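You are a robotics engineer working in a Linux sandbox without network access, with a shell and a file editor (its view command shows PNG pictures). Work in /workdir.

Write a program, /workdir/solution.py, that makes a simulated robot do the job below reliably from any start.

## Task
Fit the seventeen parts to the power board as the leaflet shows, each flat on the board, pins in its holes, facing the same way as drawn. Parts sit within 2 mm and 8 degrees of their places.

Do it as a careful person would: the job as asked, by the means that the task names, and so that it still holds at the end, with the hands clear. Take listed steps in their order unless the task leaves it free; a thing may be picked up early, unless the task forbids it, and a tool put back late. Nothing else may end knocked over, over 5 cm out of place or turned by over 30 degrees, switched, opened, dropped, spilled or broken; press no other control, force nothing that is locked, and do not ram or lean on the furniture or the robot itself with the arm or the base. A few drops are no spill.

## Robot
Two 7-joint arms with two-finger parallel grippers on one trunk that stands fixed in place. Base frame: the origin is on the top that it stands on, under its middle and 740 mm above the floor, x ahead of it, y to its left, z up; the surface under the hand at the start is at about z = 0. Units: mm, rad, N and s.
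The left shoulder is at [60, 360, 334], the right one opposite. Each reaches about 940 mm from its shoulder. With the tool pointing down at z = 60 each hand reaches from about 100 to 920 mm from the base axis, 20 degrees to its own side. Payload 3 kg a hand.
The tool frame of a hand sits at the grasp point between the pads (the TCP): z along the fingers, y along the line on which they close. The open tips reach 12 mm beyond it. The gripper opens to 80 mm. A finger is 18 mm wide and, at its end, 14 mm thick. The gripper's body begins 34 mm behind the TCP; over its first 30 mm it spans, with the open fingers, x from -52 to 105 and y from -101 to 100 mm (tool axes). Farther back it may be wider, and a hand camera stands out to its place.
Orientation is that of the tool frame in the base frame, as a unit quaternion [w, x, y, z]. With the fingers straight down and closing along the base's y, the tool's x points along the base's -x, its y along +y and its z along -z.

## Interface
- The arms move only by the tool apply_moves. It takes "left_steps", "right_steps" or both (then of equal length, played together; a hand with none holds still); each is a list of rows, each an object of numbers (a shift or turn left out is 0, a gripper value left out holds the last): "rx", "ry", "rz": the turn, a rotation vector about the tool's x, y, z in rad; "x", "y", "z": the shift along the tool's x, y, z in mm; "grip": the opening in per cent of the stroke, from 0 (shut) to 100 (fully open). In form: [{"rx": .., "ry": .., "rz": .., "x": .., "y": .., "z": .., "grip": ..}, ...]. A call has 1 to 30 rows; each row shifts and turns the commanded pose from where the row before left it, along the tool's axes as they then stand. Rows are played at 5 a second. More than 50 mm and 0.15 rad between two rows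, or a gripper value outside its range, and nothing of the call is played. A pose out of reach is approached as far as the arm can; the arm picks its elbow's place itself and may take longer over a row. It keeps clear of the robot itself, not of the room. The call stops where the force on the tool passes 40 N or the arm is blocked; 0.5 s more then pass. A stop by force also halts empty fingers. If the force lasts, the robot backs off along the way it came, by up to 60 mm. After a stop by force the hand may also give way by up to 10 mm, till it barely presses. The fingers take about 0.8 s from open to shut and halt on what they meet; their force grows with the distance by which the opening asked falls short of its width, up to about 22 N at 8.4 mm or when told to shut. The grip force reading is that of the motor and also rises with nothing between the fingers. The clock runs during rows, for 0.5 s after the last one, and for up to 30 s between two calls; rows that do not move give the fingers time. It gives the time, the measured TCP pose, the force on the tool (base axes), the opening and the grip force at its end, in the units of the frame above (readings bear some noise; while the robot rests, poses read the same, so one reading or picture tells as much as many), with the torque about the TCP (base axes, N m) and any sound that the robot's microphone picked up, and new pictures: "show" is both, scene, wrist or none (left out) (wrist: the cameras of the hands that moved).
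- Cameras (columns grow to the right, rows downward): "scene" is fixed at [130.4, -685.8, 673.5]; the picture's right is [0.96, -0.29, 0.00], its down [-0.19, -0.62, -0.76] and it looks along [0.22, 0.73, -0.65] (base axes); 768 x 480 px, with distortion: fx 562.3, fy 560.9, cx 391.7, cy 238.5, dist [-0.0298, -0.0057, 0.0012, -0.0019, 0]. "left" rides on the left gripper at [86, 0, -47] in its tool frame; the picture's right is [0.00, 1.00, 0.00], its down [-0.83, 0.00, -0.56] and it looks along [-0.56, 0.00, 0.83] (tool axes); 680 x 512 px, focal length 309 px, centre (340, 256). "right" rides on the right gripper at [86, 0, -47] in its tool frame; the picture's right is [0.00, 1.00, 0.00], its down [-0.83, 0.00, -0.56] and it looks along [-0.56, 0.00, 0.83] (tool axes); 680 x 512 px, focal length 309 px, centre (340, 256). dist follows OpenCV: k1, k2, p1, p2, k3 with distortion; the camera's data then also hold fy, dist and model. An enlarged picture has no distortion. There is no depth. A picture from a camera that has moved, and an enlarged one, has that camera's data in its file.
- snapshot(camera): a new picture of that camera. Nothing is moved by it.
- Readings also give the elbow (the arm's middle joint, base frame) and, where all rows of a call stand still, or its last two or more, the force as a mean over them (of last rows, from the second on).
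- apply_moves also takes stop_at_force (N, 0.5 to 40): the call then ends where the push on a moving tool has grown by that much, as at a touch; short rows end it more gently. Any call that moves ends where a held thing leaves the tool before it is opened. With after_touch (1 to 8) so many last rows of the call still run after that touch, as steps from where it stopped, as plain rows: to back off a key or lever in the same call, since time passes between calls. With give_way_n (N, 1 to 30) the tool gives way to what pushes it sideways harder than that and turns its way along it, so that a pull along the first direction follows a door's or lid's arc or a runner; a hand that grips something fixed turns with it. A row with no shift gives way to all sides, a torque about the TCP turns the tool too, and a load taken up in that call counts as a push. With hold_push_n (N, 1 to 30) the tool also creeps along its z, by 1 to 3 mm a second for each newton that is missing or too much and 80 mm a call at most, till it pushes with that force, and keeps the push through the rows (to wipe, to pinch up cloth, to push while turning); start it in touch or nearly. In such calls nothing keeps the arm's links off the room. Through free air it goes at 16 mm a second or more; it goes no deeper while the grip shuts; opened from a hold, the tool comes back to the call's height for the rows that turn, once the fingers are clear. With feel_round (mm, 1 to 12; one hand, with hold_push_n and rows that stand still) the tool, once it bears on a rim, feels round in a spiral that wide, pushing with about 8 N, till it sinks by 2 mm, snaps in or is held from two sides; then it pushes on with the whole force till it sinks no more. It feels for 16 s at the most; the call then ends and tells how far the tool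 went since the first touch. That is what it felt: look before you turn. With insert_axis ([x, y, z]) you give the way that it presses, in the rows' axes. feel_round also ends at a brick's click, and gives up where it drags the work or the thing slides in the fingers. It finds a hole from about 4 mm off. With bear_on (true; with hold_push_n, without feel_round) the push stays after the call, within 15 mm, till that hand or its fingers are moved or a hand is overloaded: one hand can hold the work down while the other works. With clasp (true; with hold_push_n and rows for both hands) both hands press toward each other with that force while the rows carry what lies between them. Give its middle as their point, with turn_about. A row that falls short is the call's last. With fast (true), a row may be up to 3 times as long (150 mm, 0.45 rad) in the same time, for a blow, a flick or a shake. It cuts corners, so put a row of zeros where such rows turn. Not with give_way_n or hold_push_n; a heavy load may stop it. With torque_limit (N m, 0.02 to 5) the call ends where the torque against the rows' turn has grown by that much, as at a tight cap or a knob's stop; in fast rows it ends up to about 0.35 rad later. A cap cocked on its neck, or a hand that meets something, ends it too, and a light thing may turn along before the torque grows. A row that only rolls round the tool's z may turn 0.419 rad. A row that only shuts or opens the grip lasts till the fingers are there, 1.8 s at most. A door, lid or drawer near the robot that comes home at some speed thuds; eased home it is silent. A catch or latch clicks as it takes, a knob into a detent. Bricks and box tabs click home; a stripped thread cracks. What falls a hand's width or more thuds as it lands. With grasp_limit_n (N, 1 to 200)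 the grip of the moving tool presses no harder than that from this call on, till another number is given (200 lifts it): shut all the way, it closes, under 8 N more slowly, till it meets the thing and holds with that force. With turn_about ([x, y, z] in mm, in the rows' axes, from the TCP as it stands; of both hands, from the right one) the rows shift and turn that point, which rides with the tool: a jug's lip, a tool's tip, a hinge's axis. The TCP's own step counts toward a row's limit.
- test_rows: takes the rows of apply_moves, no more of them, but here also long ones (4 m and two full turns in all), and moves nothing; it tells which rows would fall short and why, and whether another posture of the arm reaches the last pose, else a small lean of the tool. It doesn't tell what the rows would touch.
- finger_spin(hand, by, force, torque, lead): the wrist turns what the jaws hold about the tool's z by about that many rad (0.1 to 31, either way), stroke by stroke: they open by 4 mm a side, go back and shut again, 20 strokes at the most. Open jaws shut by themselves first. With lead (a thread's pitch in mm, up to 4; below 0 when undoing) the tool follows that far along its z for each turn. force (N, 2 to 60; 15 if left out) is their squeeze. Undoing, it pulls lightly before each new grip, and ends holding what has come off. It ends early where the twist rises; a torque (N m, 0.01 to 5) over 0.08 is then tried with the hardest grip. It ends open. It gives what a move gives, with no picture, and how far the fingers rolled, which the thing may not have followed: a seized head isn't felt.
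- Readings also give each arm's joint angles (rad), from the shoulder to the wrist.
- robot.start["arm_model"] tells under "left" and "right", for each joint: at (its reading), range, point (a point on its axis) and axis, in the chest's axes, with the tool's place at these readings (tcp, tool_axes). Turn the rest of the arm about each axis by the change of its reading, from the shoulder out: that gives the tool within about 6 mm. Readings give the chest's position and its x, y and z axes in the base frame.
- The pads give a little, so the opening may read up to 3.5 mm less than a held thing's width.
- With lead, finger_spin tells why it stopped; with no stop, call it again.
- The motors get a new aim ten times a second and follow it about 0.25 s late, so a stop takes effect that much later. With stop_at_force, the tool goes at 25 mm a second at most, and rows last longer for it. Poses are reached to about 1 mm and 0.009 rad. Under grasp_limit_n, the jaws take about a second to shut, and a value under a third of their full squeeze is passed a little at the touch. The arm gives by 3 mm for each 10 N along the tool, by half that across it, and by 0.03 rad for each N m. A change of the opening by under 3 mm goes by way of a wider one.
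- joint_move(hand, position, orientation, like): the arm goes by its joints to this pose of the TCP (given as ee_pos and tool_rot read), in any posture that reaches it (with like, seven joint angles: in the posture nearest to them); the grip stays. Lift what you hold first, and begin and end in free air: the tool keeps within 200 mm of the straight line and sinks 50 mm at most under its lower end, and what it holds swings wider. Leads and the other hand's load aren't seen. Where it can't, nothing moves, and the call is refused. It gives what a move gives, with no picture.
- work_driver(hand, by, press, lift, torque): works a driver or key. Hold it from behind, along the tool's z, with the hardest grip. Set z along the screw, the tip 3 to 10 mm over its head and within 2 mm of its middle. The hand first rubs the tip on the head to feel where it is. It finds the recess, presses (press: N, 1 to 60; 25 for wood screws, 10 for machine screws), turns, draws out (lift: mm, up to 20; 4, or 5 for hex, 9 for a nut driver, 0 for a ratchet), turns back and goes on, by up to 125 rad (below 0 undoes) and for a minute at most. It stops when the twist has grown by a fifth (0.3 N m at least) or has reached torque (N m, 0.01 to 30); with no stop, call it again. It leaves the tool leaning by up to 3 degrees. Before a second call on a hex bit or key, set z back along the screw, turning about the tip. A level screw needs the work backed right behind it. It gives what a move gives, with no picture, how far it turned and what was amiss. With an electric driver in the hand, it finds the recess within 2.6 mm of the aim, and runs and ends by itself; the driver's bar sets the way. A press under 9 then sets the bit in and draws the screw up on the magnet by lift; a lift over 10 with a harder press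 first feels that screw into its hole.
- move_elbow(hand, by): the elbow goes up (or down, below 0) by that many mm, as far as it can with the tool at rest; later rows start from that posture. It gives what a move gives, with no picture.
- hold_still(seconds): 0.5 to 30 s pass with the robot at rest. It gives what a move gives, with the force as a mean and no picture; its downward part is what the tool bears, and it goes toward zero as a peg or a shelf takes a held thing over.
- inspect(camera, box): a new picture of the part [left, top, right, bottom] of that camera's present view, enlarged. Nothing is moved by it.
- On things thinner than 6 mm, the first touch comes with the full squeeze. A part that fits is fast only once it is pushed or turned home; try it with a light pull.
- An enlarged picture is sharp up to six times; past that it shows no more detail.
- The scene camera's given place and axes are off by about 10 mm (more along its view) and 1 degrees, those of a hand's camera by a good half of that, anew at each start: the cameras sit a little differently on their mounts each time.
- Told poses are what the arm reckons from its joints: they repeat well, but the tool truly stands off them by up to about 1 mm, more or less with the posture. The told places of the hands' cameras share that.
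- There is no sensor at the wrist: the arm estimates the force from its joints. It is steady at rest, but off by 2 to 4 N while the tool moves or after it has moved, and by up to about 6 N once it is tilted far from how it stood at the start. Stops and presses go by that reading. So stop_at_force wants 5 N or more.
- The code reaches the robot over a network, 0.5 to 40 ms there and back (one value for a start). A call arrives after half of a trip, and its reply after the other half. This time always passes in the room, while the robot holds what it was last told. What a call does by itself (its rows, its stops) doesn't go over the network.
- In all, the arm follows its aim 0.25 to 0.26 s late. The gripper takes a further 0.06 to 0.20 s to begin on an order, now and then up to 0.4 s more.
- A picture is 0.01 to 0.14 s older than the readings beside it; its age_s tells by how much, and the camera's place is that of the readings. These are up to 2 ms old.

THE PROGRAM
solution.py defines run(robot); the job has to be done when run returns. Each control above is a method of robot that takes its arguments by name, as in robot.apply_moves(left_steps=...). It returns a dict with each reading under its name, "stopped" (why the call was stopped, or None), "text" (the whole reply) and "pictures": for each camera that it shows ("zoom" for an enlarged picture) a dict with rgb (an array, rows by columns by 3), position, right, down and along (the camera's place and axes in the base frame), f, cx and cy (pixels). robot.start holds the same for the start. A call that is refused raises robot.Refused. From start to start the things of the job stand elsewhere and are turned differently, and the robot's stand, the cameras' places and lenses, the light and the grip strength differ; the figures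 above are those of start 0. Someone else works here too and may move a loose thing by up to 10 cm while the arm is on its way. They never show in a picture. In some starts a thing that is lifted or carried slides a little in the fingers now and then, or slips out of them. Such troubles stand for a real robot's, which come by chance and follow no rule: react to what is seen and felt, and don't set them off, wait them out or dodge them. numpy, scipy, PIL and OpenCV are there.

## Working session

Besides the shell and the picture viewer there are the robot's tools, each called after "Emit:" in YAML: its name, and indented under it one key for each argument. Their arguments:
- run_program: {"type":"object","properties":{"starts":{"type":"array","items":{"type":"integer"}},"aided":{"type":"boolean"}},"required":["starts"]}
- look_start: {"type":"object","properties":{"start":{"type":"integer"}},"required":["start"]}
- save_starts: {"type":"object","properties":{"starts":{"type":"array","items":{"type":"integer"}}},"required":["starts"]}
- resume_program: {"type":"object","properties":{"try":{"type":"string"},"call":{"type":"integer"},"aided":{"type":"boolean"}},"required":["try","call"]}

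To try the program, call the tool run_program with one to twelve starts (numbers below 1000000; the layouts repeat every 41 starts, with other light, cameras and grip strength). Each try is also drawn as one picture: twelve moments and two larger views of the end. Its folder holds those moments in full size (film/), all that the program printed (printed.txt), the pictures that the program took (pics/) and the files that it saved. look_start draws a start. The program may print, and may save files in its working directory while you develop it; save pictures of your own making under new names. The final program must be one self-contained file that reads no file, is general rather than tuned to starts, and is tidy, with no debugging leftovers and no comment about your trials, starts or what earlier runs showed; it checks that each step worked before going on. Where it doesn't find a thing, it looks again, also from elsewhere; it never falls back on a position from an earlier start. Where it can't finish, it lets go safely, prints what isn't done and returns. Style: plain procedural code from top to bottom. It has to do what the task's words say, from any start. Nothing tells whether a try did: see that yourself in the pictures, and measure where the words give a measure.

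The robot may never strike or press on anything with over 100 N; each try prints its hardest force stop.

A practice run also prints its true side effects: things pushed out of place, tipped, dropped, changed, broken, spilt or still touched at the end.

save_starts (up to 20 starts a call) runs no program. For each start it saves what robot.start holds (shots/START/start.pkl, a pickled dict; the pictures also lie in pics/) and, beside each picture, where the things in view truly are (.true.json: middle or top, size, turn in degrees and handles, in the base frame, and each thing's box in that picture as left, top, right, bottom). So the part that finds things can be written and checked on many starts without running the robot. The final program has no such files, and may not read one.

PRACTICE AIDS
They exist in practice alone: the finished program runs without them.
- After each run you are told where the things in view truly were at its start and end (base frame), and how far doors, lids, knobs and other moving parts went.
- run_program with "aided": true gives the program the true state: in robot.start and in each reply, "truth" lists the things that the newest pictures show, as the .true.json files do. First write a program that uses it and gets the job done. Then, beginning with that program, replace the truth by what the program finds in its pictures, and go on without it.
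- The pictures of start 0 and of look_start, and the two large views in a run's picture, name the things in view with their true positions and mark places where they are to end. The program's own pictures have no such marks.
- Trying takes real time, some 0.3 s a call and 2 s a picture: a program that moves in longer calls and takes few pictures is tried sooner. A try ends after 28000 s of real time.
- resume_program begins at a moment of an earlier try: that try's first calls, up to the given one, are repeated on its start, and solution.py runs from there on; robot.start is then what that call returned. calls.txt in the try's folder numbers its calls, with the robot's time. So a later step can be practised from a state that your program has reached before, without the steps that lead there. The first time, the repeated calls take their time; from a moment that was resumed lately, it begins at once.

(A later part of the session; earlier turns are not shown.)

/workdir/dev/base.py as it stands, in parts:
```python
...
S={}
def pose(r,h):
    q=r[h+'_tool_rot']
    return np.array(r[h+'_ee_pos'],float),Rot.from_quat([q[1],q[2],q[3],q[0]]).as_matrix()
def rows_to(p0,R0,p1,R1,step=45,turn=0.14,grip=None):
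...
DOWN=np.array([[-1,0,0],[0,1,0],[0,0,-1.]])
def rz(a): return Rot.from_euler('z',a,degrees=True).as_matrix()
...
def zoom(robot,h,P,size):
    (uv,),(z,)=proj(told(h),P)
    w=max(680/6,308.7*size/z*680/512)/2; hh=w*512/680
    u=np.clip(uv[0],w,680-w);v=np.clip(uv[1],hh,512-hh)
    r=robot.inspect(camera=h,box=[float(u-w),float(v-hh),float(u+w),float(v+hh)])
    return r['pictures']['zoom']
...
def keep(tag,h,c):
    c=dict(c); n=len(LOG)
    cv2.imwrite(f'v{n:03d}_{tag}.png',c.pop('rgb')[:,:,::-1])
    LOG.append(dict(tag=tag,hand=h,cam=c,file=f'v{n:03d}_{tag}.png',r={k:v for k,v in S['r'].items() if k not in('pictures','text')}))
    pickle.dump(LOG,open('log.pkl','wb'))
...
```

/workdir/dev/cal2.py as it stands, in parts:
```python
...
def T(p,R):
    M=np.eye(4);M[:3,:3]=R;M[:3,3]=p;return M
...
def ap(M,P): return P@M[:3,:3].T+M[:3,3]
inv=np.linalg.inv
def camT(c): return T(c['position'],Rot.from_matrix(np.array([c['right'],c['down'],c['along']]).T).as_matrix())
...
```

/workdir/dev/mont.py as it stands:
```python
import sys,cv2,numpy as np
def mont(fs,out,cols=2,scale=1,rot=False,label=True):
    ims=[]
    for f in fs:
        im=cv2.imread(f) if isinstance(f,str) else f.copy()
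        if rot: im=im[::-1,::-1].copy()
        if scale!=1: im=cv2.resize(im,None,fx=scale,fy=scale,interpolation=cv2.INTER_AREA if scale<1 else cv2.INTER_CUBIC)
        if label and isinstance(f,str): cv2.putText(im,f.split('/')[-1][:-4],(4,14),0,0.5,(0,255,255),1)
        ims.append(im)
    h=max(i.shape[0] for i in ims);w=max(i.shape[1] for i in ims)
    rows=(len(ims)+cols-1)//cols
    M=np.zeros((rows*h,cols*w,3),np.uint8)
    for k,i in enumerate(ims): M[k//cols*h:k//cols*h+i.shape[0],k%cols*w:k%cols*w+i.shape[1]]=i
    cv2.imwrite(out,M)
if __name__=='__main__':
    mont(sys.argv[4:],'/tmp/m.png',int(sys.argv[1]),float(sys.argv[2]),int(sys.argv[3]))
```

```bash
cd /workdir; ls runs; cut -c1-700 runs/006*/printed.txt; for d in runs/00[78]*; do head -1 $d/printed.txt; tail -1 $d/printed.txt; done
```

```text
002_start1
003_start0
004_start0
005_start0
006_start0
006_start11
006_start4
1798036670.868308
  rows {'z': -30} 3 [-0.34, -0.59, -0.002, 2.353, 0.0, 1.377, -0.342] [412.1, 485.5, 442.8] [0.0, 0.0, 1.0, 0.0] None 1.1 1.0 []
jm left [-0.6, -0.3, 0, 2.0, 0, 1.44, 0] [-0.579, -0.3, -0.019, 2.0, -0.003, 1.44, 0.007] [443.9 622.7 485.6] [444.0, 623.0, 485.5] None 1.5 1.3 []
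  rows {'z': -30} 3 [0.623, 0.272, 0.079, 1.506, -0.021, 1.363, 0.705] [557.2, 50.9, 410.7] [0.0, 0.0, 1.0, 0.0] None 1.1 0.9 []
jm right [-0.6, -0.3, 0, 2.0, 0, 1.44, 0] [-0.569, -0.298, -0.026, 1.998, -0.003, 1.44, 0.005] [ 443.9 -622.7  485.6] [444.9, -621.9, 486.0] None 3.4 2.5 []
jm left [0.8, 0, 0, 2.3, 0, 0.84, 0.8] [0.609, -0.002, 0.19, 2.302, 0.0, 0.836, 0.805] [416.8  -7.4 248.7] [416.7, -7.6, 249.0] None 2.9 3.3 []
  rows {'z': 0} 1 [0.609, 0.0, 0.19, 2.302, 0.002, 0.834, 0.803] [416.7, -7.3, 248.3] [0.001, -0.003, 1.0, -0.002] None 0.7 0.5 []
  rows {'z': 0} 1 [0.609, 0.0, 0.19, 2.302, 0.002, 0.836, 0.803] [416.7, -7.3, 248.4] [0.001, -0.003, 1.0, -0.002] None 0.7 0.6 []
  rows {'z': 0} 1 [0.609, 0.0, 0.19, 2.302, 0.002, 0.836, 0.803] [416.7, -7.3, 248.4] [0.001, -0.003, 1.0, -0.002] None 0.7 0.6 []
  rows {'x': 0.3} 1 [0.609, 0.0, 0.19, 2.302, 0.002, 0.836, 0.803] [416.7, -7.3, 248.4] [0.001, -0.003, 1.0, -0.002] None 0.7 1.3 []
  rows {'x': 0.3} 1 [0.609, 0.0, 0.19, 2.302, 0.002, 0.836, 0.803] [416.7, -7.3, 248.4] [0.001, -0.003, 1.0, -0.002] None 0.7 0.6 []
  rows {'x': 0.3} 1 [0.609, -0.003, 0.19, 2.306, 0.002, 0.834, 0.805] [415.8, -7.1, 248.4] [0.001, -0.003, 1.0, -0.002] None 0.7 0.5 []
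  rows {'x': -0.3} 1 [0.609, -0.003, 0.19, 2.306, 0.002, 0.834, 0.805] [415.8, -7.1, 248.4] [0.001, -0.003, 1.0, -0.002] None 0.7 0.6 []
  rows {'x': -0.3} 1 [0.609, 0.0, 0.19, 2.302, 0.002, 0.836, 0.803] [416.7, -7.5, 248.1] [0.001, -0.003, 1.0, -0.002] None 0.7 0.6 []
  rows {'x': -0.3} 1 [0.609, 0.0, 0.19, 2.302, 0.002, 0.834, 0.803] [416.7, -7.5, 248.2] [0.001, -0.003, 1.0, -0.002] None 0.7 0.6 []
  rows {'z': 30} 3 [0.609, 0.175, 0.187, 2.354, -0.054, 0.613, 0.843] [417.1, -7.9, 158.6] [0.001, -0.002, 1.0, -0.002] None 1.1 1.2 []
  rows {'z': 0} 1 [0.609, 0.173, 0.187, 2.356, -0.054, 0.611, 0.843] [417.1, -7.7, 158.8] [0.001, -0.003, 1.0, -0.002] None 0.7 1.4 []
  rows {'z': -30} 3 [0.597, -0.003, 0.202, 2.304, 0.002, 0.836, 0.803] [416.9, -7.0, 249.5] [0.002, -0.003, 1.0, -0.002] None 1.1 0.9 []
jm left [0.8, 0, 0, 2.3, 0, 0.84, -3.2] [0.56, 0.002, 0.239, 2.3, 0.0, 0.838, -3.204] [416.8  -7.4 248.7] [417.2, -7.1, 248.2] None 6.1 4.5 []
jm left [-0.3, -1.1, 1.5, 2.7, 1.2, 1.2, 0] [-0.297, -1.03, 1.497, 2.702, 1.157, 1.143, 0.024] [246.1  56.1 147.8] [246.2, 55.8, 147.7] None 5.0 4.5 []
  rows {'z': 0} 5 [-0.295, -1.03, 1.496, 2.702, 1.155, 1.143, 0.024] [246.1, 55.7, 147.8] [-0.008, 0.108, 0.993, 0.047] None 1.5 1.8 []
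  rows {'z': 20} 3 [-0.412, -1.012, 1.719, 2.698, 1.325, 1.03, -0.044] [245.8, 61.4, 87.9] [-0.008, 0.108, 0.993, 0.047] None 1.1 0.9 []
  rows {'z': -20} 3 [-0.291, -1.028, 1.494, 2.705, 1.157, 1.138, 0.024] [246.1, 56.1, 148.2] [-0.007, 0.107, 0.993, 0.046] None 1.1 1.0 []
jm left [1.4, -1.1, -1.5, 2.7, -1.2, 1.2, 0] [1.395, -1.03, -1.494, 2.705, -1.162, 1.143, -0.019] [415.2 332.  147.8] [415.0, 331.9, 148.0] None 5.5 4.5 []
  rows {'z': 20} 3 [1.51, -1.007, -1.717, 2.702, -1.328, 1.025, 0.047] [409.8, 329.8, 88.1] [-0.031, 0.428, 0.903, -0.033] None 1.1 1.9 []
  rows {'z': -20} 3 [1.393, -1.021, -1.494, 2.707, -1.159, 1.134, -0.023] [415.0, 331.8, 147.5] [-0.031, 0.427, 0.903, -0.034] None 1.1 0.9 []
jm left [0.8, 0, 0, 2.0, 0, 1.14, 0.8] [0.85, 0.002, -0.049, 1.998, -0.003, 1.141, 0.806] [446.2 -37.7 358.3] [445.9, -38.0, 357.5] None 3.3 3.1 []
{'stopped': None, 'text': 'every row is in reach', 'every row is in reach': '', 'truth': [{'name': 'heat sink', 'centre': [253.0, 431.0, 16.0], 'size': [35.0, 14.0, 42.0], 'yaw': 28.0, 'tilt': 68, 'foot_top_z': [-2.0, 35.0]}, {'name': 'heat sink', 'centre': [474.0, 347.0, 7.0], 'size': [35.0, 14.0, 42.0], 'yaw': 95.0, 'tilt': 90, 'foot_top_z': [0.0, 14.0]}, {'name': 'transformer', 'centre': [321.0, 476.0, 18.0], 'size': [35.0, 26.0, 36.0], 'yaw': -9.0, 'tilt': 0, 'foot_top_z': [0.0, 36.0]}, {'name': 'striped relay', 'centre': [221.0, 307.0, 10.0], 'size': [16.0, 29.0, 22.0], 'yaw': -38.0, 'tilt': 99, 'foot_top_z': [0.0, 19.0]}, {'name': 'striped relay', 'centre': [201.0, 382.0, 11.0], 'size'
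{'stopped': None, 'text': 'every row is in reach', 'every row is in reach': '', 'truth': [{'name': 'heat sink', 'centre': [253.0, 431.0, 16.0], 'size': [35.0, 14.0, 42.0], 'yaw': 28.0, 'tilt': 68, 'foot_top_z': [-2.0, 35.0]}, {'name': 'heat sink', 'centre': [474.0, 347.0, 7.0], 'size': [35.0, 14.0, 42.0], 'yaw': 95.0, 'tilt': 90, 'foot_top_z': [0.0, 14.0]}, {'name': 'transformer', 'centre': [321.0, 476.0, 18.0], 'size': [35.0, 26.0, 36.0], 'yaw': -9.0, 'tilt': 0, 'foot_top_z': [0.0, 36.0]}, {'name': 'striped relay', 'centre': [221.0, 307.0, 10.0], 'size': [16.0, 29.0, 22.0], 'yaw': -38.0, 'tilt': 99, 'foot_top_z': [0.0, 19.0]}, {'name': 'striped relay', 'centre': [201.0, 382.0, 11.0], 'size'
go left [189.3  29.8 301.3] err [0.13 1.35 0.33] [-0.0048  0.0033  0.0042] 49.9 [-0.9, -0.9, -0.4]
go left [151.7 110.5 301.3] err [0.73 0.22 0.63] [-0.0054 -0.0042 -0.002 ] 51.3 [-2.9, 0.0, 1.0]
1798036726.406916
1798036670.2899218
  rows {'z': -30} 3 [0.171, 0.421, 0.695, 1.517, -0.274, 1.302, 0.894] [553.0, -83.6, 365.2] [0.0, 0.0, 1.0, -0.001] None 1.2 1.0 []
jm left [-0.6, -0.3, 0, 2.0, 0, 1.44, 0] [-0.583, -0.302, -0.017, 2.002, -0.003, 1.438, 0.005] [443.9 622.7 485.6] [442.5, 623.9, 486.2] None 1.9 1.6 []
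  rows {'z': -30} 3 [-1.503, -0.429, -0.042, 2.377, -0.019, 1.192, -1.534] [68.9, -778.9, 383.8] [0.0, 0.0, 1.0, -0.001] None 1.1 0.9 []
jm right [-0.6, -0.3, 0, 2.0, 0, 1.44, 0] [-0.585, -0.302, -0.012, 2.002, -0.005, 1.436, 0.003] [ 443.9 -622.7  485.6] [444.3, -622.2, 485.8] None 2.8 2.3 []
jm left [0.8, 0, 0, 2.3, 0, 0.84, 0.8] [0.618, -0.002, 0.185, 2.304, -0.003, 0.834, 0.805] [416.8  -7.4 248.7] [416.3, -7.8, 248.9] None 3.0 3.1 []
  rows {'z': 0} 1 [0.616, -0.002, 0.183, 2.304, -0.002, 0.834, 0.801] [416.7, -7.4, 248.9] [0.003, 0.0, 1.0, -0.002] None 0.7 0.6 []
  rows {'z': 0} 1 [0.616, -0.002, 0.185, 2.304, -0.002, 0.834, 0.801] [416.7, -7.4, 248.9] [0.003, 0.0, 1.0, -0.002] None 0.7 0.6 []
  rows {'z': 0} 1 [0.616, -0.002, 0.183, 2.304, -0.002, 0.834, 0.801] [416.7, -7.4, 248.9] [0.003, 0.0, 1.0, -0.002] None 0.8 0.6 []
  rows {'x': 0.3} 1 [0.616, -0.002, 0.185, 2.304, -0.002, 0.834, 0.801] [416.7, -7.4, 248.9] [0.003, 0.0, 1.0, -0.002] None 0.7 1.5 []
  rows {'x': 0.3} 1 [0.616, -0.002, 0.183, 2.304, -0.002, 0.834, 0.801] [416.7, -7.4, 248.9] [0.003, 0.0, 1.0, -0.002] None 0.8 0.6 []
  rows {'x': 0.3} 1 [0.618, -0.003, 0.185, 2.306, -0.002, 0.834, 0.803] [415.8, -7.9, 248.9] [0.003, 0.0, 1.0, -0.002] None 0.7 0.5 []
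  rows {'x': -0.3} 1 [0.618, -0.003, 0.185, 2.304, -0.002, 0.834, 0.803] [415.8, -7.9, 248.9] [0.003, 0.0, 1.0, -0.002] None 0.7 0.6 []
  rows {'x': -0.3} 1 [0.616, -0.002, 0.185, 2.304, -0.002, 0.834, 0.801] [416.8, -7.4, 248.8] [0.003, 0.0, 1.0, -0.002] None 0.8 0.6 []
  rows {'x': -0.3} 1 [0.616, -0.002, 0.185, 2.304, -0.002, 0.834, 0.801] [416.7, -7.4, 248.8] [0.003, 0.0, 1.0, -0.002] None 0.7 0.7 []
  rows {'z': 30} 3 [0.616, 0.175, 0.182, 2.354, -0.056, 0.614, 0.84] [417.4, -7.6, 158.4] [0.001, 0.0, 1.0, -0.001] None 1.2 1.1 []
  rows {'z': 0} 1 [0.616, 0.173, 0.182, 2.356, -0.056, 0.613, 0.84] [417.3, -7.6, 158.6] [0.002, 0.0, 1.0, -0.001] None 0.7 1.6 []
  rows {'z': -30} 3 [0.604, -0.002, 0.195, 2.302, -0.002, 0.838, 0.803] [416.7, -7.7, 249.1] [0.002, 0.0, 1.0, -0.001] None 1.1 1.0 []
jm left [0.8, 0, 0, 2.3, 0, 0.84, -3.2] [0.569, -0.002, 0.23, 2.302, 0.003, 0.836, -3.203] [416.8  -7.4 248.7] [417.0, -7.2, 249.0] None 6.1 4.7 []
jm left [-0.3, -1.1, 1.5, 2.7, 1.2, 1.2, 0] [-0.291, -1.031, 1.496, 2.705, 1.161, 1.138, 0.023] [246.1  56.1 147.8] [246.1, 55.9, 147.9] None 5.1 4.9 []
  rows {'z': 0} 5 [-0.291, -1.03, 1.496, 2.705, 1.161, 1.138, 0.021] [246.0, 55.8, 147.9] [-0.007, 0.108, 0.993, 0.045] None 1.5 1.8 []
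  rows {'z': 20} 3 [-0.407, -1.012, 1.721, 2.702, 1.333, 1.025, -0.047] [245.4, 61.4, 87.7] [-0.007, 0.108, 0.993, 0.045] None 1.2 1.0 []
  rows {'z': -20} 3 [-0.288, -1.026, 1.494, 2.709, 1.159, 1.134, 0.023] [245.8, 56.4, 147.8] [-0.006, 0.108, 0.993, 0.044] None 1.1 1.0 []
jm left [1.4, -1.1, -1.5, 2.7, -1.2, 1.2, 0] [1.393, -1.031, -1.496, 2.705, -1.161, 1.14, -0.026] [415.2 332.  147.8] [415.8, 332.2, 147.7] None 5.6 4.7 []
  rows {'z': 20} 3 [1.508, -1.011, -1.719, 2.702, -1.33, 1.023, 0.044] [409.9, 329.7, 87.7] [-0.029, 0.428, 0.903, -0.035] None 1.1 2.2 []
  rows {'z': -20} 3 [1.388, -1.025, -1.494, 2.709, -1.157, 1.131, -0.028] [414.9, 332.4, 147.5] [-0.029, 0.428, 0.903, -0.036] None 1.1 1.1 []
jm left [0.8, 0, 0, 2.0, 0, 1.14, 0.8] [0.876, 0.0, -0.075, 2.002, -0.002, 1.136, 0.805] [446.2 -37.7 358.3] [446.3, -38.4, 358.1] None 3.2 2.9 []
{'stopped': None, 'text': 'every row is in reach', 'every row is in reach': '', 'truth': [{'name': 'heat sink', 'centre': [208.0, -232.0, 7.0], 'size': [35.0, 14.0, 42.0], 'yaw': 42.0, 'tilt': 90, 'foot_top_z': [0.0, 14.0]}, {'name': 'heat sink', 'centre': [427.0, -130.0, 7.0], 'size': [35.0, 14.0, 42.0], 'yaw': 28.0, 'tilt': 90, 'foot_top_z': [0.0, 14.0]}, {'name': 'transformer', 'centre': [197.0, -335.0, 18.0], 'size': [35.0, 26.0, 36.0], 'yaw': 22.0, 'tilt': 90, 'foot_top_z': [0.0, 35.0]}, {'name': 'striped relay', 'centre': [209.0, -68.0, 11.0], 'size': [16.0, 29.0, 22.0], 'yaw': -46.0, 'tilt': 0, 'foot_top_z': [0.0, 22.0]}, {'name': 'striped relay', 'centre': [322.0, -34.0, 24.0], 'size
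{'stopped': None, 'text': 'every row is in reach', 'every row is in reach': '', 'truth': [{'name': 'heat sink', 'centre': [208.0, -232.0, 7.0], 'size': [35.0, 14.0, 42.0], 'yaw': 42.0, 'tilt': 90, 'foot_top_z': [0.0, 14.0]}, {'name': 'heat sink', 'centre': [427.0, -130.0, 7.0], 'size': [35.0, 14.0, 42.0], 'yaw': 28.0, 'tilt': 90, 'foot_top_z': [0.0, 14.0]}, {'name': 'transformer', 'centre': [197.0, -335.0, 18.0], 'size': [35.0, 26.0, 36.0], 'yaw': 22.0, 'tilt': 90, 'foot_top_z': [0.0, 35.0]}, {'name': 'striped relay', 'centre': [209.0, -68.0, 11.0], 'size': [16.0, 29.0, 22.0], 'yaw': -46.0, 'tilt': 0, 'foot_top_z': [0.0, 22.0]}, {'name': 'striped relay', 'centre': [322.0, -34.0, 24.0], 'size
go left [189.3  29.8 301.3] err [-0.37  1.05  0.53] [-0.0019 -0.0045  0.0059] 50.6 [0.5, 0.3, -0.5]
go left [151.7 110.5 301.3] err [-0.57  0.02  0.53] [ 0.0008  0.0004 -0.0089] 52.0 [1.7, -0.3, -0.9]
1798036726.660422
1798036670.1156564
  rows {'z': -30} 3 [0.618, 0.257, 0.073, 1.463, -0.019, 1.422, 0.689] [557.8, -42.4, 436.4] [0.0, 0.001, 1.0, 0.0] None 1.2 1.0 []
jm left [-0.6, -0.3, 0, 2.0, 0, 1.44, 0] [0.513, 0.183, 0.01, 1.538, -0.005, 1.419, 0.592] [443.9 622.7 485.6] [597.0, 51.9, 447.5] stopped (left hand): the force on the tool passed its limit at 40 N (the readings are from after the stop); the commanded pose is now the measured one 1.3 1.2 ['stops so far: 1, the hardest at 40 N', 'stopped (left hand): the force on the tool passed its limit at 40 N (the readings are from after the stop); the commanded pose is now the measured one']
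  rows {'z': -30} 3 [-0.442, -0.504, 0.021, 2.442, 0.005, 1.199, -0.426] [422.3, -521.5, 383.3] [0.001, 0.0, 1.0, -0.003] None 1.1 1.0 ['stops so far: 1, the hardest at 40 N']
jm right [-0.6, -0.3, 0, 2.0, 0, 1.44, 0] [-0.588, -0.3, -0.009, 2.0, -0.007, 1.44, 0.007] [ 443.9 -622.7  485.6] [443.7, -622.9, 485.6] None 1.4 1.2 ['stops so far: 1, the hardest at 40 N']
jm left [0.8, 0, 0, 2.3, 0, 0.84, 0.8] [0.648, 0.002, 0.154, 2.299, -0.003, 0.84, 0.805] [416.8  -7.4 248.7] [416.5, -8.0, 248.1] None 2.0 2.7 ['stops so far: 1, the hardest at 40 N']
  rows {'z': 0} 1 [0.648, 0.002, 0.152, 2.299, -0.002, 0.841, 0.803] [416.9, -7.7, 248.5] [0.0, -0.001, 1.0, 0.0] None 0.7 0.7 ['stops so far: 1, the hardest at 40 N']
  rows {'z': 0} 1 [0.648, 0.002, 0.152, 2.299, -0.002, 0.841, 0.803] [416.9, -7.7, 248.4] [0.0, -0.001, 1.0, 0.0] None 0.7 0.5 ['stops so far: 1, the hardest at 40 N']
  rows {'z': 0} 1 [0.648, 0.002, 0.152, 2.299, -0.002, 0.841, 0.803] [416.9, -7.7, 248.4] [0.0, -0.001, 1.0, 0.0] None 0.8 0.5 ['stops so far: 1, the hardest at 40 N']
  rows {'x': 0.3} 1 [0.648, 0.002, 0.152, 2.299, -0.002, 0.841, 0.803] [416.9, -7.7, 248.4] [0.0, -0.001, 1.0, 0.0] None 0.7 0.5 ['stops so far: 1, the hardest at 40 N']
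  rows {'x': 0.3} 1 [0.648, 0.002, 0.152, 2.299, -0.002, 0.841, 0.803] [416.9, -7.7, 248.4] [0.0, -0.001, 1.0, 0.0] None 0.7 0.7 ['stops so far: 1, the hardest at 40 N']
  rows {'x': 0.3} 1 [0.649, -0.002, 0.154, 2.302, -0.002, 0.841, 0.805] [415.4, -7.4, 248.7] [0.001, -0.001, 1.0, 0.0] None 0.7 1.4 ['stops so far: 1, the hardest at 40 N']
  rows {'x': -0.3} 1 [0.649, -0.002, 0.154, 2.302, -0.002, 0.841, 0.805] [415.5, -7.4, 248.6] [0.0, -0.001, 1.0, 0.0] None 0.8 0.7 ['stops so far: 1, the hardest at 40 N']
  rows {'x': -0.3} 1 [0.648, 0.0, 0.152, 2.302, -0.002, 0.841, 0.801] [416.4, -7.0, 248.4] [0.0, -0.001, 1.0, 0.0] None 0.7 0.7 ['stops so far: 1, the hardest at 40 N']
  rows {'x': -0.3} 1 [0.648, 0.002, 0.154, 2.299, -0.002, 0.841, 0.803] [416.8, -7.6, 248.2] [0.0, -0.001, 1.0, 0.0] None 0.7 0.5 ['stops so far: 1, the hardest at 40 N']
  rows {'z': 30} 3 [0.646, 0.173, 0.152, 2.354, -0.045, 0.616, 0.834] [416.7, -7.3, 158.3] [0.0, -0.001, 1.0, 0.0] None 1.1 0.9 ['stops so far: 1, the hardest at 40 N']
  rows {'z': 0} 1 [0.646, 0.173, 0.152, 2.356, -0.047, 0.616, 0.834] [416.6, -7.2, 158.4] [0.0, -0.001, 1.0, 0.0] None 0.8 0.6 ['stops so far: 1, the hardest at 40 N']
  rows {'z': -30} 3 [0.635, 0.0, 0.166, 2.3, -0.002, 0.841, 0.803] [416.3, -7.4, 248.5] [0.001, -0.001, 1.0, 0.0] None 1.1 1.0 ['stops so far: 1, the hardest at 40 N']
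jm left [0.8, 0, 0, 2.3, 0, 0.84, -3.2] [0.593, 0.0, 0.208, 2.302, -0.002, 0.838, -3.197] [416.8  -7.4 248.7] [416.3, -7.5, 248.3] None 6.1 5.6 ['stops so far: 1, the hardest at 40 N']
jm left [-0.3, -1.1, 1.5, 2.7, 1.2, 1.2, 0] [-0.291, -1.03, 1.496, 2.705, 1.161, 1.138, 0.019] [246.1  56.1 147.8] [246.0, 56.0, 147.8] None 5.0 5.1 ['stops so far: 1, the hardest at 40 N']
  rows {'z': 0} 5 [-0.291, -1.03, 1.496, 2.705, 1.161, 1.14, 0.019] [246.0, 55.9, 148.0] [-0.006, 0.109, 0.993, 0.045] None 1.5 1.9 ['stops so far: 1, the hardest at 40 N']
  rows {'z': 20} 3 [-0.408, -1.012, 1.719, 2.7, 1.33, 1.026, -0.049] [245.9, 61.5, 88.1] [-0.007, 0.109, 0.993, 0.046] None 1.2 0.9 ['stops so far: 1, the hardest at 40 N']
  rows {'z': -20} 3 [-0.288, -1.026, 1.492, 2.709, 1.159, 1.134, 0.019] [246.0, 56.5, 148.5] [-0.006, 0.109, 0.993, 0.044] None 1.1 1.0 ['stops so far: 1, the hardest at 40 N']
jm left [1.4, -1.1, -1.5, 2.7, -1.2, 1.2, 0] [1.393, -1.028, -1.496, 2.705, -1.159, 1.138, -0.021] [415.2 332.  147.8] [415.2, 332.0, 147.5] None 5.6 4.3 ['stops so far: 1, the hardest at 40 N']
  rows {'z': 20} 3 [1.508, -1.011, -1.717, 2.702, -1.328, 1.025, 0.049] [409.8, 329.3, 88.1] [-0.03, 0.425, 0.904, -0.036] None 1.1 2.1 ['stops so far: 1, the hardest at 40 N']
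  rows {'z': -20} 3 [1.391, -1.023, -1.494, 2.707, -1.155, 1.131, -0.021] [415.1, 331.1, 148.0] [-0.029, 0.426, 0.904, -0.035] None 1.1 1.2 ['stops so far: 1, the hardest at 40 N']
jm left [0.8, 0, 0, 2.0, 0, 1.14, 0.8] [0.888, 0.003, -0.087, 1.997, -0.003, 1.143, 0.801] [446.2 -37.7 358.3] [446.4, -38.0, 357.9] None 3.3 2.8 ['stops so far: 1, the hardest at 40 N']
{'stopped': None, 'text': 'every row is in reach', 'every row is in reach': '', 'truth': [{'name': 'heat sink', 'centre': [98.0, 132.0, 7.0], 'size': [35.0, 14.0, 42.0], 'yaw': 145.0, 'tilt': 90, 'foot_top_z': [0.0, 14.0]}, {'name': 'heat sink', 'centre': [282.0, 71.0, 21.0], 'size': [35.0, 14.0, 42.0], 'yaw': -17.0, 'tilt': 1, 'foot_top_z': [0.0, 43.0]}, {'name': 'transformer', 'centre': [83.0, -31.0, 18.0], 'size': [35.0, 26.0, 36.0], 'yaw': -56.0, 'tilt': 0, 'foot_top_z': [0.0, 36.0]}, {'name': 'striped relay', 'centre': [316.0, -7.0, 11.0], 'size': [16.0, 29.0, 22.0], 'yaw': -71.0, 'tilt': 0, 'foot_top_z': [0.0, 22.0]}, {'name': 'striped relay', 'centre': [327.0, 108.0, 11.0], 'size': [1
{'stopped': None, 'text': 'every row is in reach', 'every row is in reach': '', 'truth': [{'name': 'heat sink', 'centre': [98.0, 132.0, 7.0], 'size': [35.0, 14.0, 42.0], 'yaw': 145.0, 'tilt': 90, 'foot_top_z': [0.0, 14.0]}, {'name': 'heat sink', 'centre': [282.0, 71.0, 21.0], 'size': [35.0, 14.0, 42.0], 'yaw': -17.0, 'tilt': 1, 'foot_top_z': [0.0, 43.0]}, {'name': 'transformer', 'centre': [83.0, -31.0, 18.0], 'size': [35.0, 26.0, 36.0], 'yaw': -56.0, 'tilt': 0, 'foot_top_z': [0.0, 36.0]}, {'name': 'striped relay', 'centre': [316.0, -7.0, 11.0], 'size': [16.0, 29.0, 22.0], 'yaw': -71.0, 'tilt': 0, 'foot_top_z': [0.0, 22.0]}, {'name': 'striped relay', 'centre': [327.0, 108.0, 11.0], 'size': [1
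go left [189.3  29.8 301.3] err [-0.67 -0.65  0.03] [-0.0071  0.001  -0.0018] 47.5 [0.2, -1.0, 1.2]
go left [151.7 110.5 301.3] err [0.03 0.52 0.13] [ 0.001  -0.0041 -0.0007] 48.8 [-0.7, -1.5, 0.0]
1798036724.2289438head: cannot open 'runs/00[78]*/printed.txt' for reading: No such file or directory
tail: cannot open 'runs/00[78]*/printed.txt' for reading: No such file or directory
```

```bash
cd /workdir; ls runs/006_start4/film; python3 dev/mont.py 3 0.85 0 runs/006_start4/v00*.png runs/006_start4/pics/000_left.png runs/006_start4/pics/000_right.png shots/5/pics/000_right.png shots/11/pics/000_left.png
```

```text
00_0s.png
01_5s.png
02_11s.png
03_11s.png
04_16s.png
05_23s.png
06_28s.png
07_37s.png
08_43s.png
09_43s.png
10_49s.png
11_49s.png
```

View /tmp/m.png

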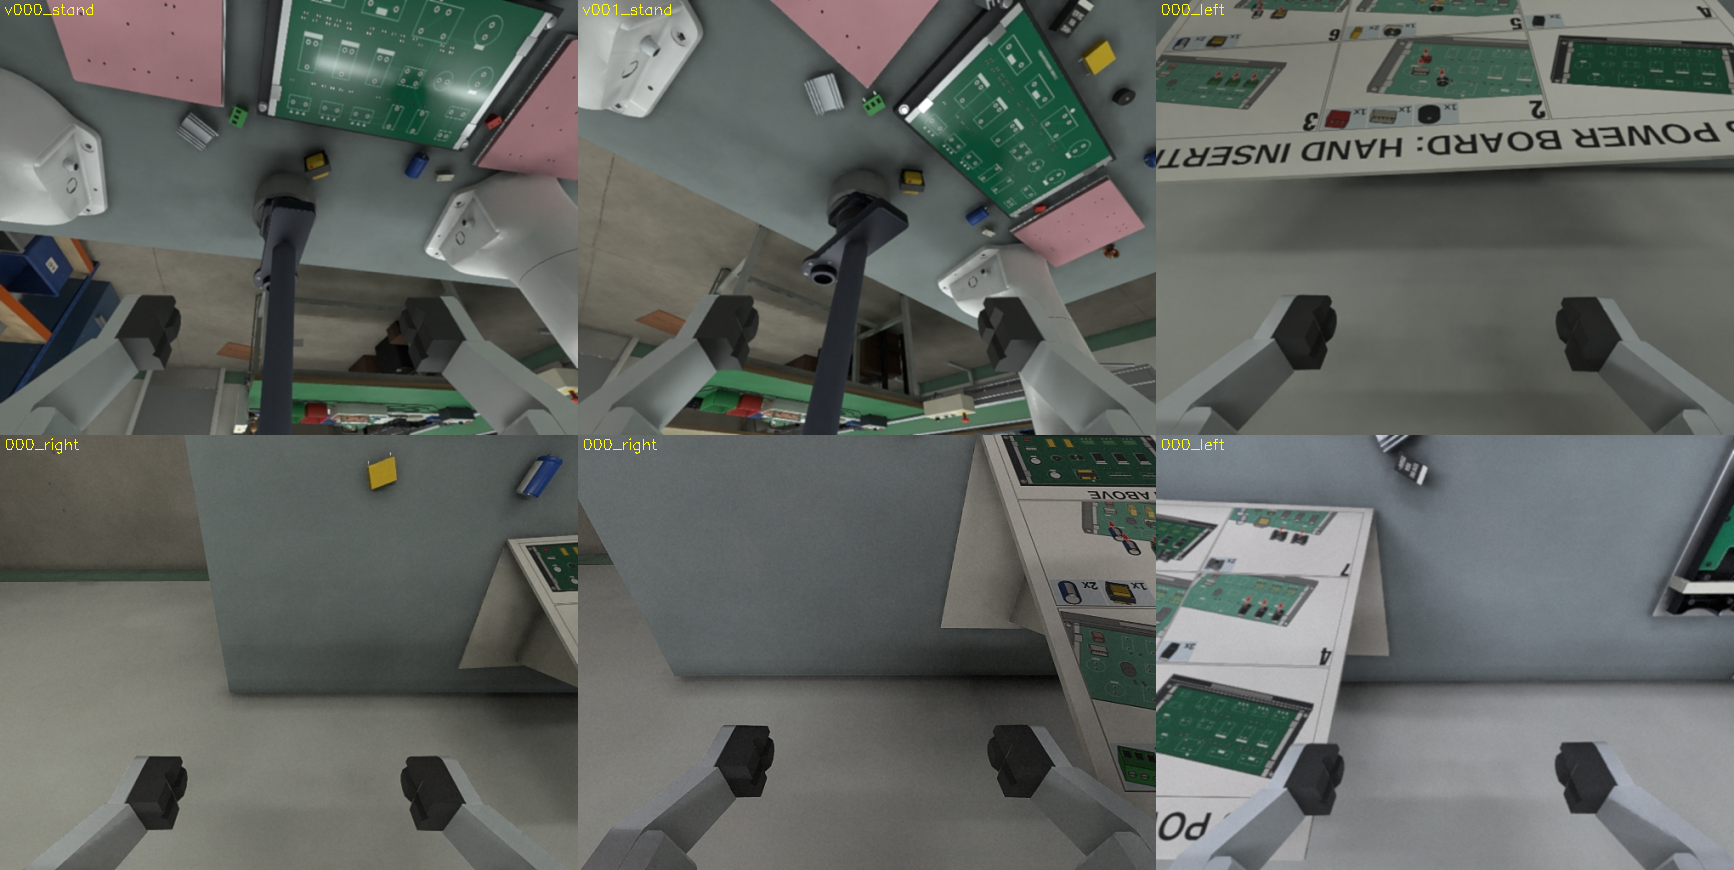

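```bash
cd /workdir && cat > /tmp/a.py <<'E'
import pickle,cv2,numpy as np
L=pickle.load(open('runs/006_start4/log.pkl','rb'))
ims=[cv2.resize(cv2.imread('runs/006_start0/'+e['file'])[180:360,250:410],None,fx=5,fy=5,interpolation=cv2.INTER_CUBIC) for e in L]
cv2.imwrite('/tmp/m.png',(np.hstack(ims)/255.)**.6*255)
E
python3 /tmp/a.py; python3 dev/mont.py 2 1.4 0 runs/005*/v007_board.png runs/005*/v009_board.png ; cp /tmp/m.png /tmp/m1.png; python3 /tmp/a.py
```

```text
[ WARN:0@0.098] global loadsave.cpp:1063 imwrite_ Unsupported depth image for selected encoder is fallbacked to CV_8U.
[ WARN:0@0.067] global loadsave.cpp:1063 imwrite_ Unsupported depth image for selected encoder is fallbacked to CV_8U.
```

View /tmp/m.png

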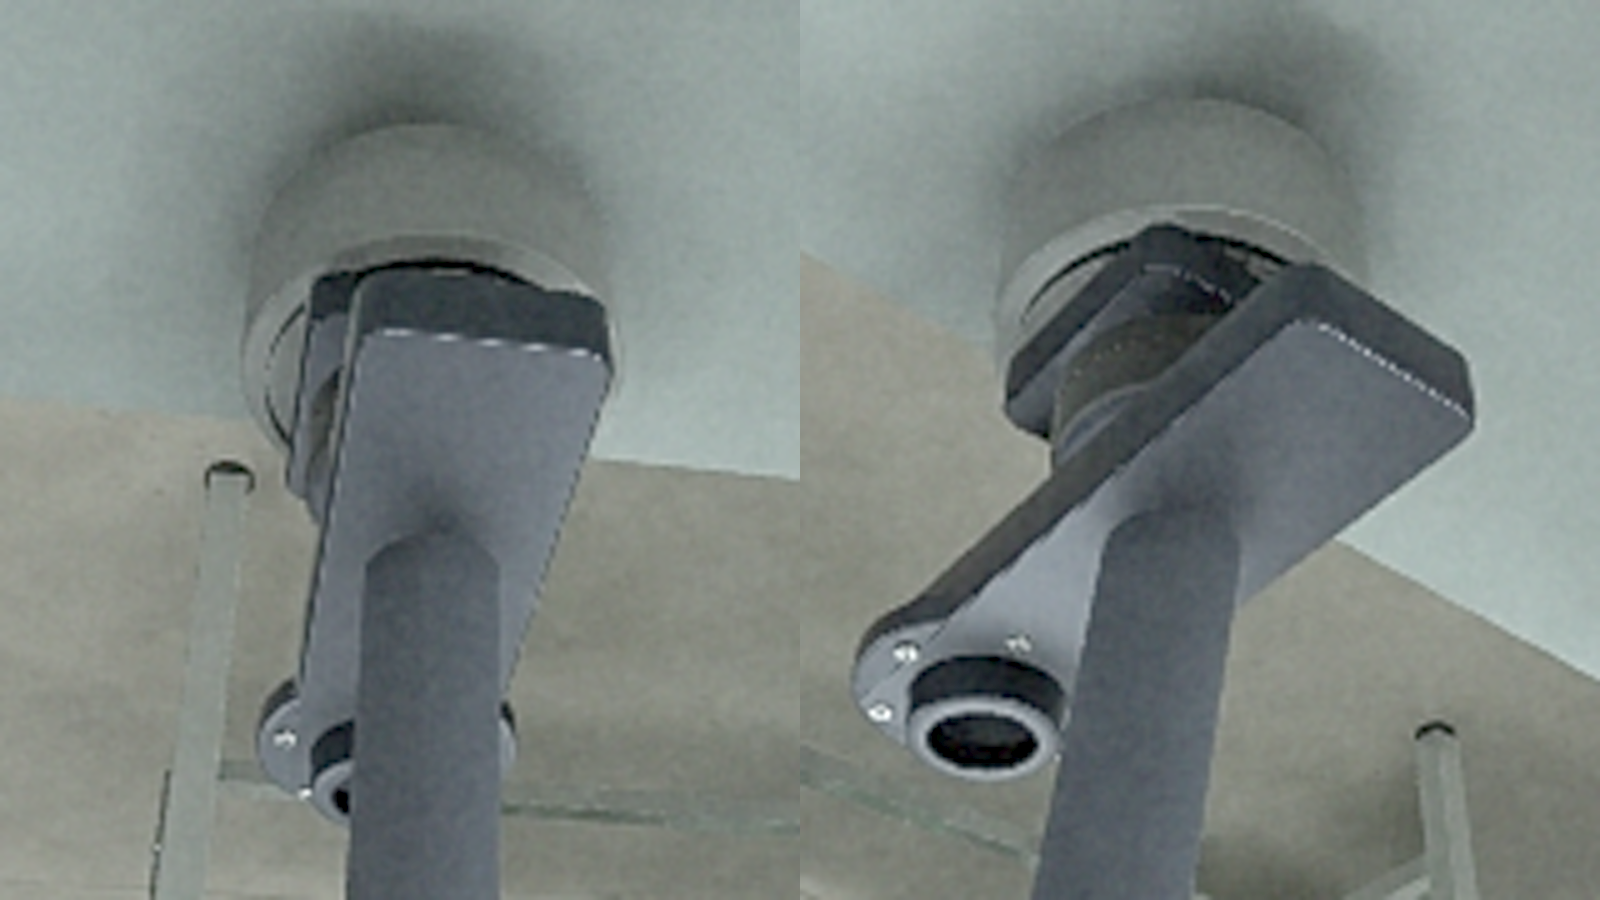

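View /tmp/m1.png

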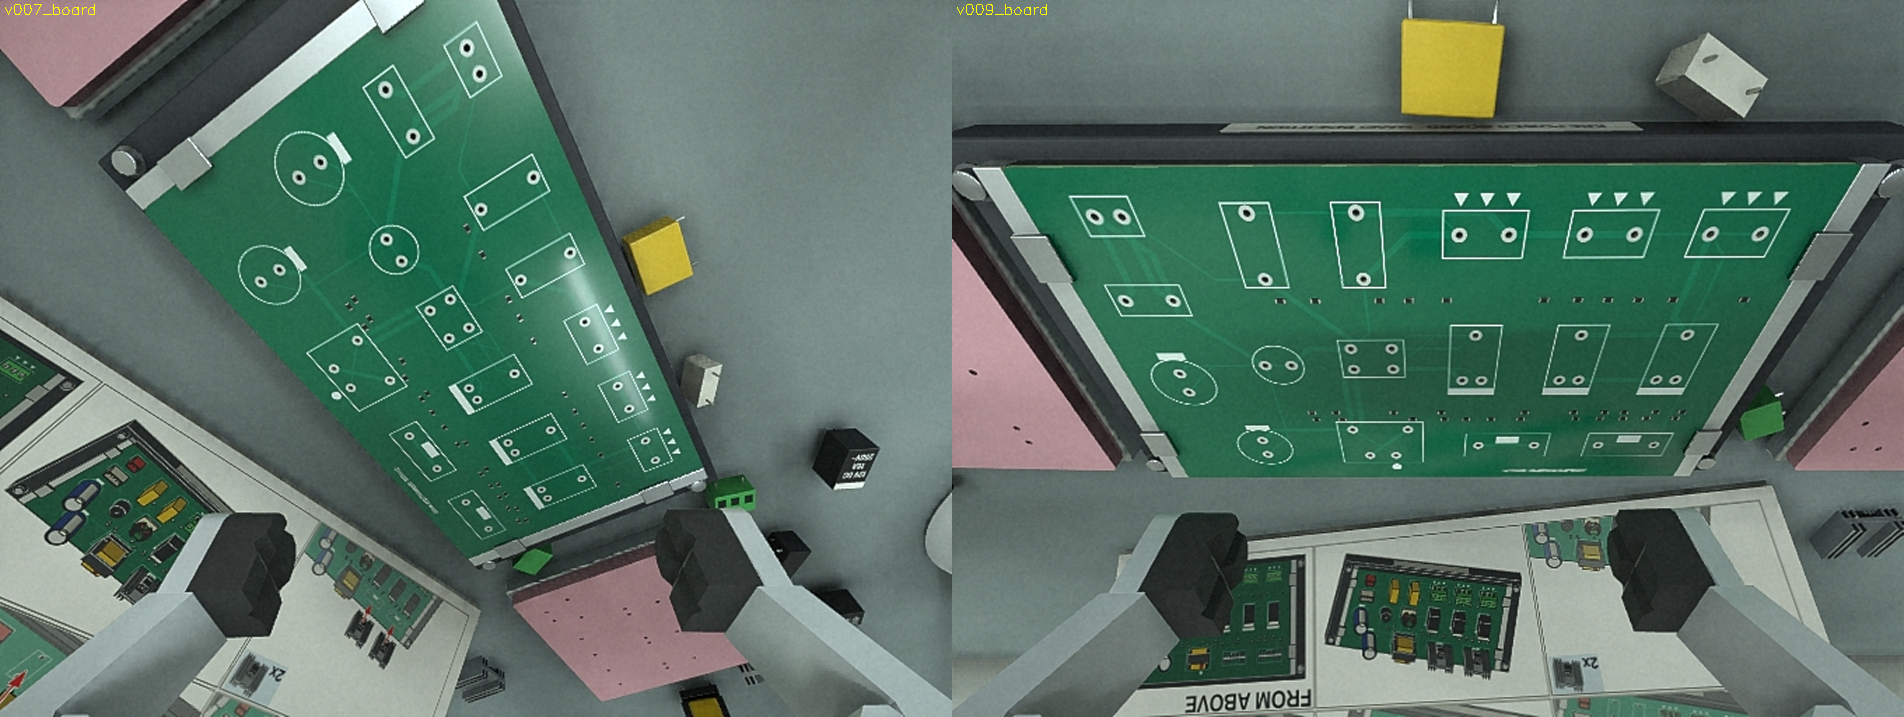

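```bash
cd /workdir && cat > dev/meas.py <<'E'
import pickle,cv2,numpy as np,sys,json
sys.path.insert(0,'/workdir/dev')
from cal2 import *
CAL=pickle.load(open('/workdir/dev/cal_start0.pkl','rb'))
M0=T([86,0,-48],Rot.from_euler('xyz',[-34.2,0,90],degrees=True).as_matrix())
def load(run):
    L=pickle.load(open(f'/workdir/runs/{run}/log.pkl','rb'))
    for e in L:
        e['T']=T(*pose(e['r'],e['hand']))@M0@CAL[e['hand'],'tool'][0]; e['path']=f'/workdir/runs/{run}/'+e['file']
    return L
def loadj(path,h):
    c=json.load(open(path));return dict(cam=c,T=T([0,0,-.8],np.eye(3))@camT(c)@CAL[h,'cam'][0])
def ray(e,uv):
    c=e['cam'];d=e['T'][:3,:3]@[(uv[0]-c['cx'])/c['f'],(uv[1]-c['cy'])/c['f'],1];return e['T'][:3,3],d/np.linalg.norm(d)
def tri(*rs):
    A=sum(np.eye(3)-np.outer(d,d) for p,d in rs);b=sum((np.eye(3)-np.outer(d,d))@p for p,d in rs);X=np.linalg.solve(A,b)
    return X,np.array([np.linalg.norm(np.cross(X-p,d)) for p,d in rs])
def onz(e,uv,z):
    p,d=ray(e,uv);return p+d*(z-p[2])/d[2]
B=CAL['left','tool'][1]
def inb(X): return ap(inv(B),X)
E
cat > /tmp/a.py <<'E'
import sys;sys.path.insert(0,'dev')
from meas import *
L=load('006_start0')
f=lambda x,y:(250+x%800/5,180+y/5)
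print('plate',tri(ray(L[0],f(362,330)),ray(L[1],f(1305,312))),tri(ray(L[0],f(612,358)),ray(L[1],f(1478,418))))
print('ring',tri(ray(L[0],f(285,738)),ray(L[1],f(905,652))))
print('foot',onz(L[0],f(430,122),0),onz(L[1],f(1180,97),0))
print('pole',onz(L[0],f(366,570),135),onz(L[0],f(500,570),135))
L=load('005_start0');g=lambda x,y:(x%952/1.4,y/1.4)
for n,a,b in (('screw',(698,486),(1892,183)),('clamp',(376,15),(1047,234)),('clamp2',(211,164),(1165,432)),('screw2',(124,160),(1155,465)),('pcb',(145,210),(1187,476))):
    X,e=tri(ray(L[7],g(*a)),ray(L[9],g(*b)));print(n,inb(X),e)
X,e=tri(ray(L[7],g(479,612)),ray(L[9],g(1773,485)));print('leaflet corner',X,e)
z=loadj('runs/003_start0/pics/011_zoom.json','left')
X,e=tri(ray(L[7],g(100,159)),ray(z,(45,434)));print('carrier corner',inb(X),e)
for uv in ((40,128),(592,122),(595,427),(45,434)): print(inb(onz(z,uv,X[2])))
for uv in ((61,135),(571,130),(573,423),(63,428),(77,135),(556,130)): print('rail',inb(onz(z,uv,24.3)))
z=loadj('runs/003_start0/pics/008_left.json','left')
print('pad',[onz(z,uv,18) for uv in ((239,190.5),(399,190),(400,343),(240,344))])
z2=loadj('runs/003_start0/pics/000_left.json','left');z3=loadj('runs/003_start0/pics/000_right.json','right');z4=loadj('runs/003_start0/pics/006_right.json','right')
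print('leaf',onz(z2,(156,138),0),onz(z3,(145,77),0),onz(z4,(390,448),0),onz(z2,(221,262),0))
print([onz(z3,(50,405),h) for h in (255,266)],[onz(z2,(102,413),h) for h in (255,266)])
E
python3 /tmp/a.py
```

```text
plate (array([ 72.42,  26.5 , 107.43]), array([0.5, 0.5])) (array([ 70.42, -24.76, 104.23]), array([0.91, 0.91]))
ring (array([-75.76,  27.46, 107.42]), array([0.26, 0.26]))
foot [48.29  8.75  0.  ] [37.23 32.82  0.  ]
pole [ 31.63  19.43 135.  ] [ 35.85  -7.43 135.  ]
screw [-132.84  -65.84   -3.29] [0.25 0.25]
clamp [125.97 -41.97 -13.61] [5.55 5.55]
clamp2 [116.13  37.83   0.19] [0.17 0.17]
screw2 [133.43  65.45  -2.91] [0.36 0.36]
pcb [117.68  70.23   0.58] [0.31 0.31]
leaflet corner [427.22 272.86   1.7 ] [0.45 0.45]
carrier corner [140.65  78.51 -12.17] [0.61 0.61]
[140.62 -78.2  -12.2 ]
[-141.59  -79.01  -11.94]
[-142.17   77.6   -11.92]
[140.01  78.25 -12.17]
rail [124.67 -72.24  -0.19]
rail [-126.2   -72.68    0.03]
rail [-126.26   72.04    0.06]
rail [125.44  71.89  -0.17]
rail [116.83 -72.18  -0.18]
rail [-118.79  -72.74    0.03]
pad [array([238.3 , 253.36,  18.  ]), array([237.58, 412.58,  18.  ]), array([391.12, 413.74,  18.  ]), array([391.19, 253.48,  18.  ])]
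leaf [426.07 261.73   0.  ] [ 504.01 -147.38   -0.  ] [ 507.18 -147.29    0.  ] [614.5 300.7  -0. ]
[array([ 667.15, -132.69,  255.  ]), array([ 648.65, -114.63,  266.  ])] [array([589.81, 283.61, 255.  ]), array([569.61, 299.27, 266.  ])]
```

```bash
cd /workdir && cat > dev/exp.py <<'E'
AIM={}
def note(r): return [l for l in r['text'].split('\n') if not l.startswith(('left','right','chest','clock','stops so'))]
def mv(robot,h,p1,R1=None,step=45,grip=None,wait=0,say='',**kw):
    p0,R0=AIM.get(h) or pose(S['r'],h)
    if R1 is None: R1=R0
    p1=np.array(p1 if p1 is not None else p0,float)
    rows=rows_to(p0,R0,p1,R1,step=step,grip=grip)+[{'x':0}]*wait
    t0=time.time();c0=S['r']['clock']
    S['r']=r=robot.apply_moves(**{h+'_steps':rows},**kw)
    p,R=pose(r,h)
    AIM[h]=(p,R) if r['stopped'] or 'hold_push_n' in kw else (p1,R1)
    if say: print(say,'err',np.round(p-p1,1),'z',p[2],np.degrees(Rot.from_matrix(R1.T@R).as_rotvec()).round(1),'F',r[h+'_contact_force'],'w',r[h+'_grip_width'],r[h+'_grip_force'],'t',round(r['clock']-c0,1),round(time.time()-t0,1),[n[:260] for n in note(r)])
    return r
E
cat dev/base.py dev/exp.py > solution.py; cat >> solution.py <<'E'
def run(robot):
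    S['r']=robot.start
    mv(robot,'right',[350,-400,330],DOWN)
    h='left'
    mv(robot,h,[321,476,100],rz(-9)@DOWN,grip=60)
    mv(robot,h,[321,476,28],step=20,say='down')
    mv(robot,h,None,grip=0,say='shut')
    mv(robot,h,None,grip=60,say='open')
    mv(robot,h,[321,476,70])
    mv(robot,h,[321,476,70],rz(81)@DOWN)
    mv(robot,h,[321,476,30],step=20,say='down')
    keep('tr',h,zoom(robot,h,[321,476,18],55))
    r=mv(robot,h,None,grip=0,say='shut')
    z0=r[h+'_ee_pos'][2]
    mv(robot,h,[321,476,100],say='lift')
    B=np.array([314.76,70.61,24.37]);RB=rz(-89.72)
    G=B+RB@[22,46,z0];R=rz(0.28)@DOWN
    mv(robot,h,G+[0,0,45],R)
    mv(robot,h,G+[0,0,10],R,say='hover',wait=1)
    keep('tr',h,zoom(robot,h,G+[0,0,-5],70))
    print('pins touch at',G[2])
    for o in (4,3,2.5,2,1.5,1,.5,0):
        mv(robot,h,G+[0,o,3],R,step=5,wait=1,say=f'over {o}')
        r=mv(robot,h,G+[0,o,-8],R,step=1,stop_at_force=8,say='   press')
        if r[h+'_ee_pos'][2]<G[2]-2.5: break
        mv(robot,h,G+[0,o,3],R,step=5)
    keep('tr',h,zoom(robot,h,G+[0,0,-15],70))
    for f in (12,20):
        mv(robot,h,None,wait=8,hold_push_n=f,say=f'push {f}')
    keep('tr',h,zoom(robot,h,G+[0,0,-15],70))
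    p=pose(S['r'],h)[0]
    mv(robot,h,p+[0,0,6],step=.7,stop_at_force=6,say='pull')
    mv(robot,h,p,step=1,say='back')
    mv(robot,h,None,grip=52,say='open')
    mv(robot,h,p+[0,0,70]); keep('tr',h,zoom(robot,h,G+[0,0,-15],70))
    mv(robot,h,[350,400,330],DOWN)
    h='right'
    B=np.array([314.9,69.81,24.0]);RB=rz(-90.27)
    mv(robot,h,[368,-327,100],rz(51)@DOWN,grip=50)
    mv(robot,h,[368,-327,23],step=20,say='down')
    r=mv(robot,h,None,grip=0,say='shut');z0=r[h+'_ee_pos'][2]
    mv(robot,h,[368,-327,110])
    G=B+RB@[22,-3,z0];R=rz(89.73)@DOWN
    mv(robot,h,G+[0,0,60],R)
    mv(robot,h,G+[2,1,2],R,step=15,say='hover',wait=1)
    keep('ch',h,zoom(robot,h,G+[0,0,-10],60))
    print('pins touch at',G[2])
    mv(robot,h,None,wait=10,hold_push_n=12,feel_round=4,say='feel')
    keep('ch',h,zoom(robot,h,G+[0,0,-10],60))
    mv(robot,h,None,grip=30,say='open')
    mv(robot,h,G+[0,0,70],R)
    mv(robot,h,[350,-212,120],rz(14)@DOWN,grip=40)
    mv(robot,h,[419,-212,120])
    mv(robot,h,[419,-212,19],step=20,say='down')
    r=mv(robot,h,None,grip=0,say='shut');z0=r[h+'_ee_pos'][2]
    mv(robot,h,[419,-212,120]);mv(robot,h,[350,-212,120])
    G=B+RB@[58,0,z0];R=rz(-.27)@DOWN
    mv(robot,h,G+[0,0,70],R)
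    mv(robot,h,G+[0,0,10],R,say='hover',wait=1)
    keep('bz',h,zoom(robot,h,G+[0,0,-5],50))
    print('pins touch at',G[2])
    for o in (3,2.5,2,1.5,1,.5,0):
        mv(robot,h,G+[0,-o,3],R,step=5,wait=1,say=f'over {o}')
        r=mv(robot,h,G+[0,-o,-8],R,step=1,stop_at_force=8,say='   press')
        if r[h+'_ee_pos'][2]<G[2]-2.5: break
        mv(robot,h,G+[0,-o,3],R,step=5)
    keep('bz',h,zoom(robot,h,G+[0,0,-15],50))
    mv(robot,h,None,grip=28,say='open')
    mv(robot,h,G+[0,0,70],R)
    r=robot.snapshot(camera='scene')
    print([(t['name'],t['centre'],t['yaw'],t['tilt'],t['foot_top_z']) for t in r['truth'] if t['name'] in('transformer','ring choke','round buzzer')])
    print('.'*3000)
E
```

```text
(no output)
```

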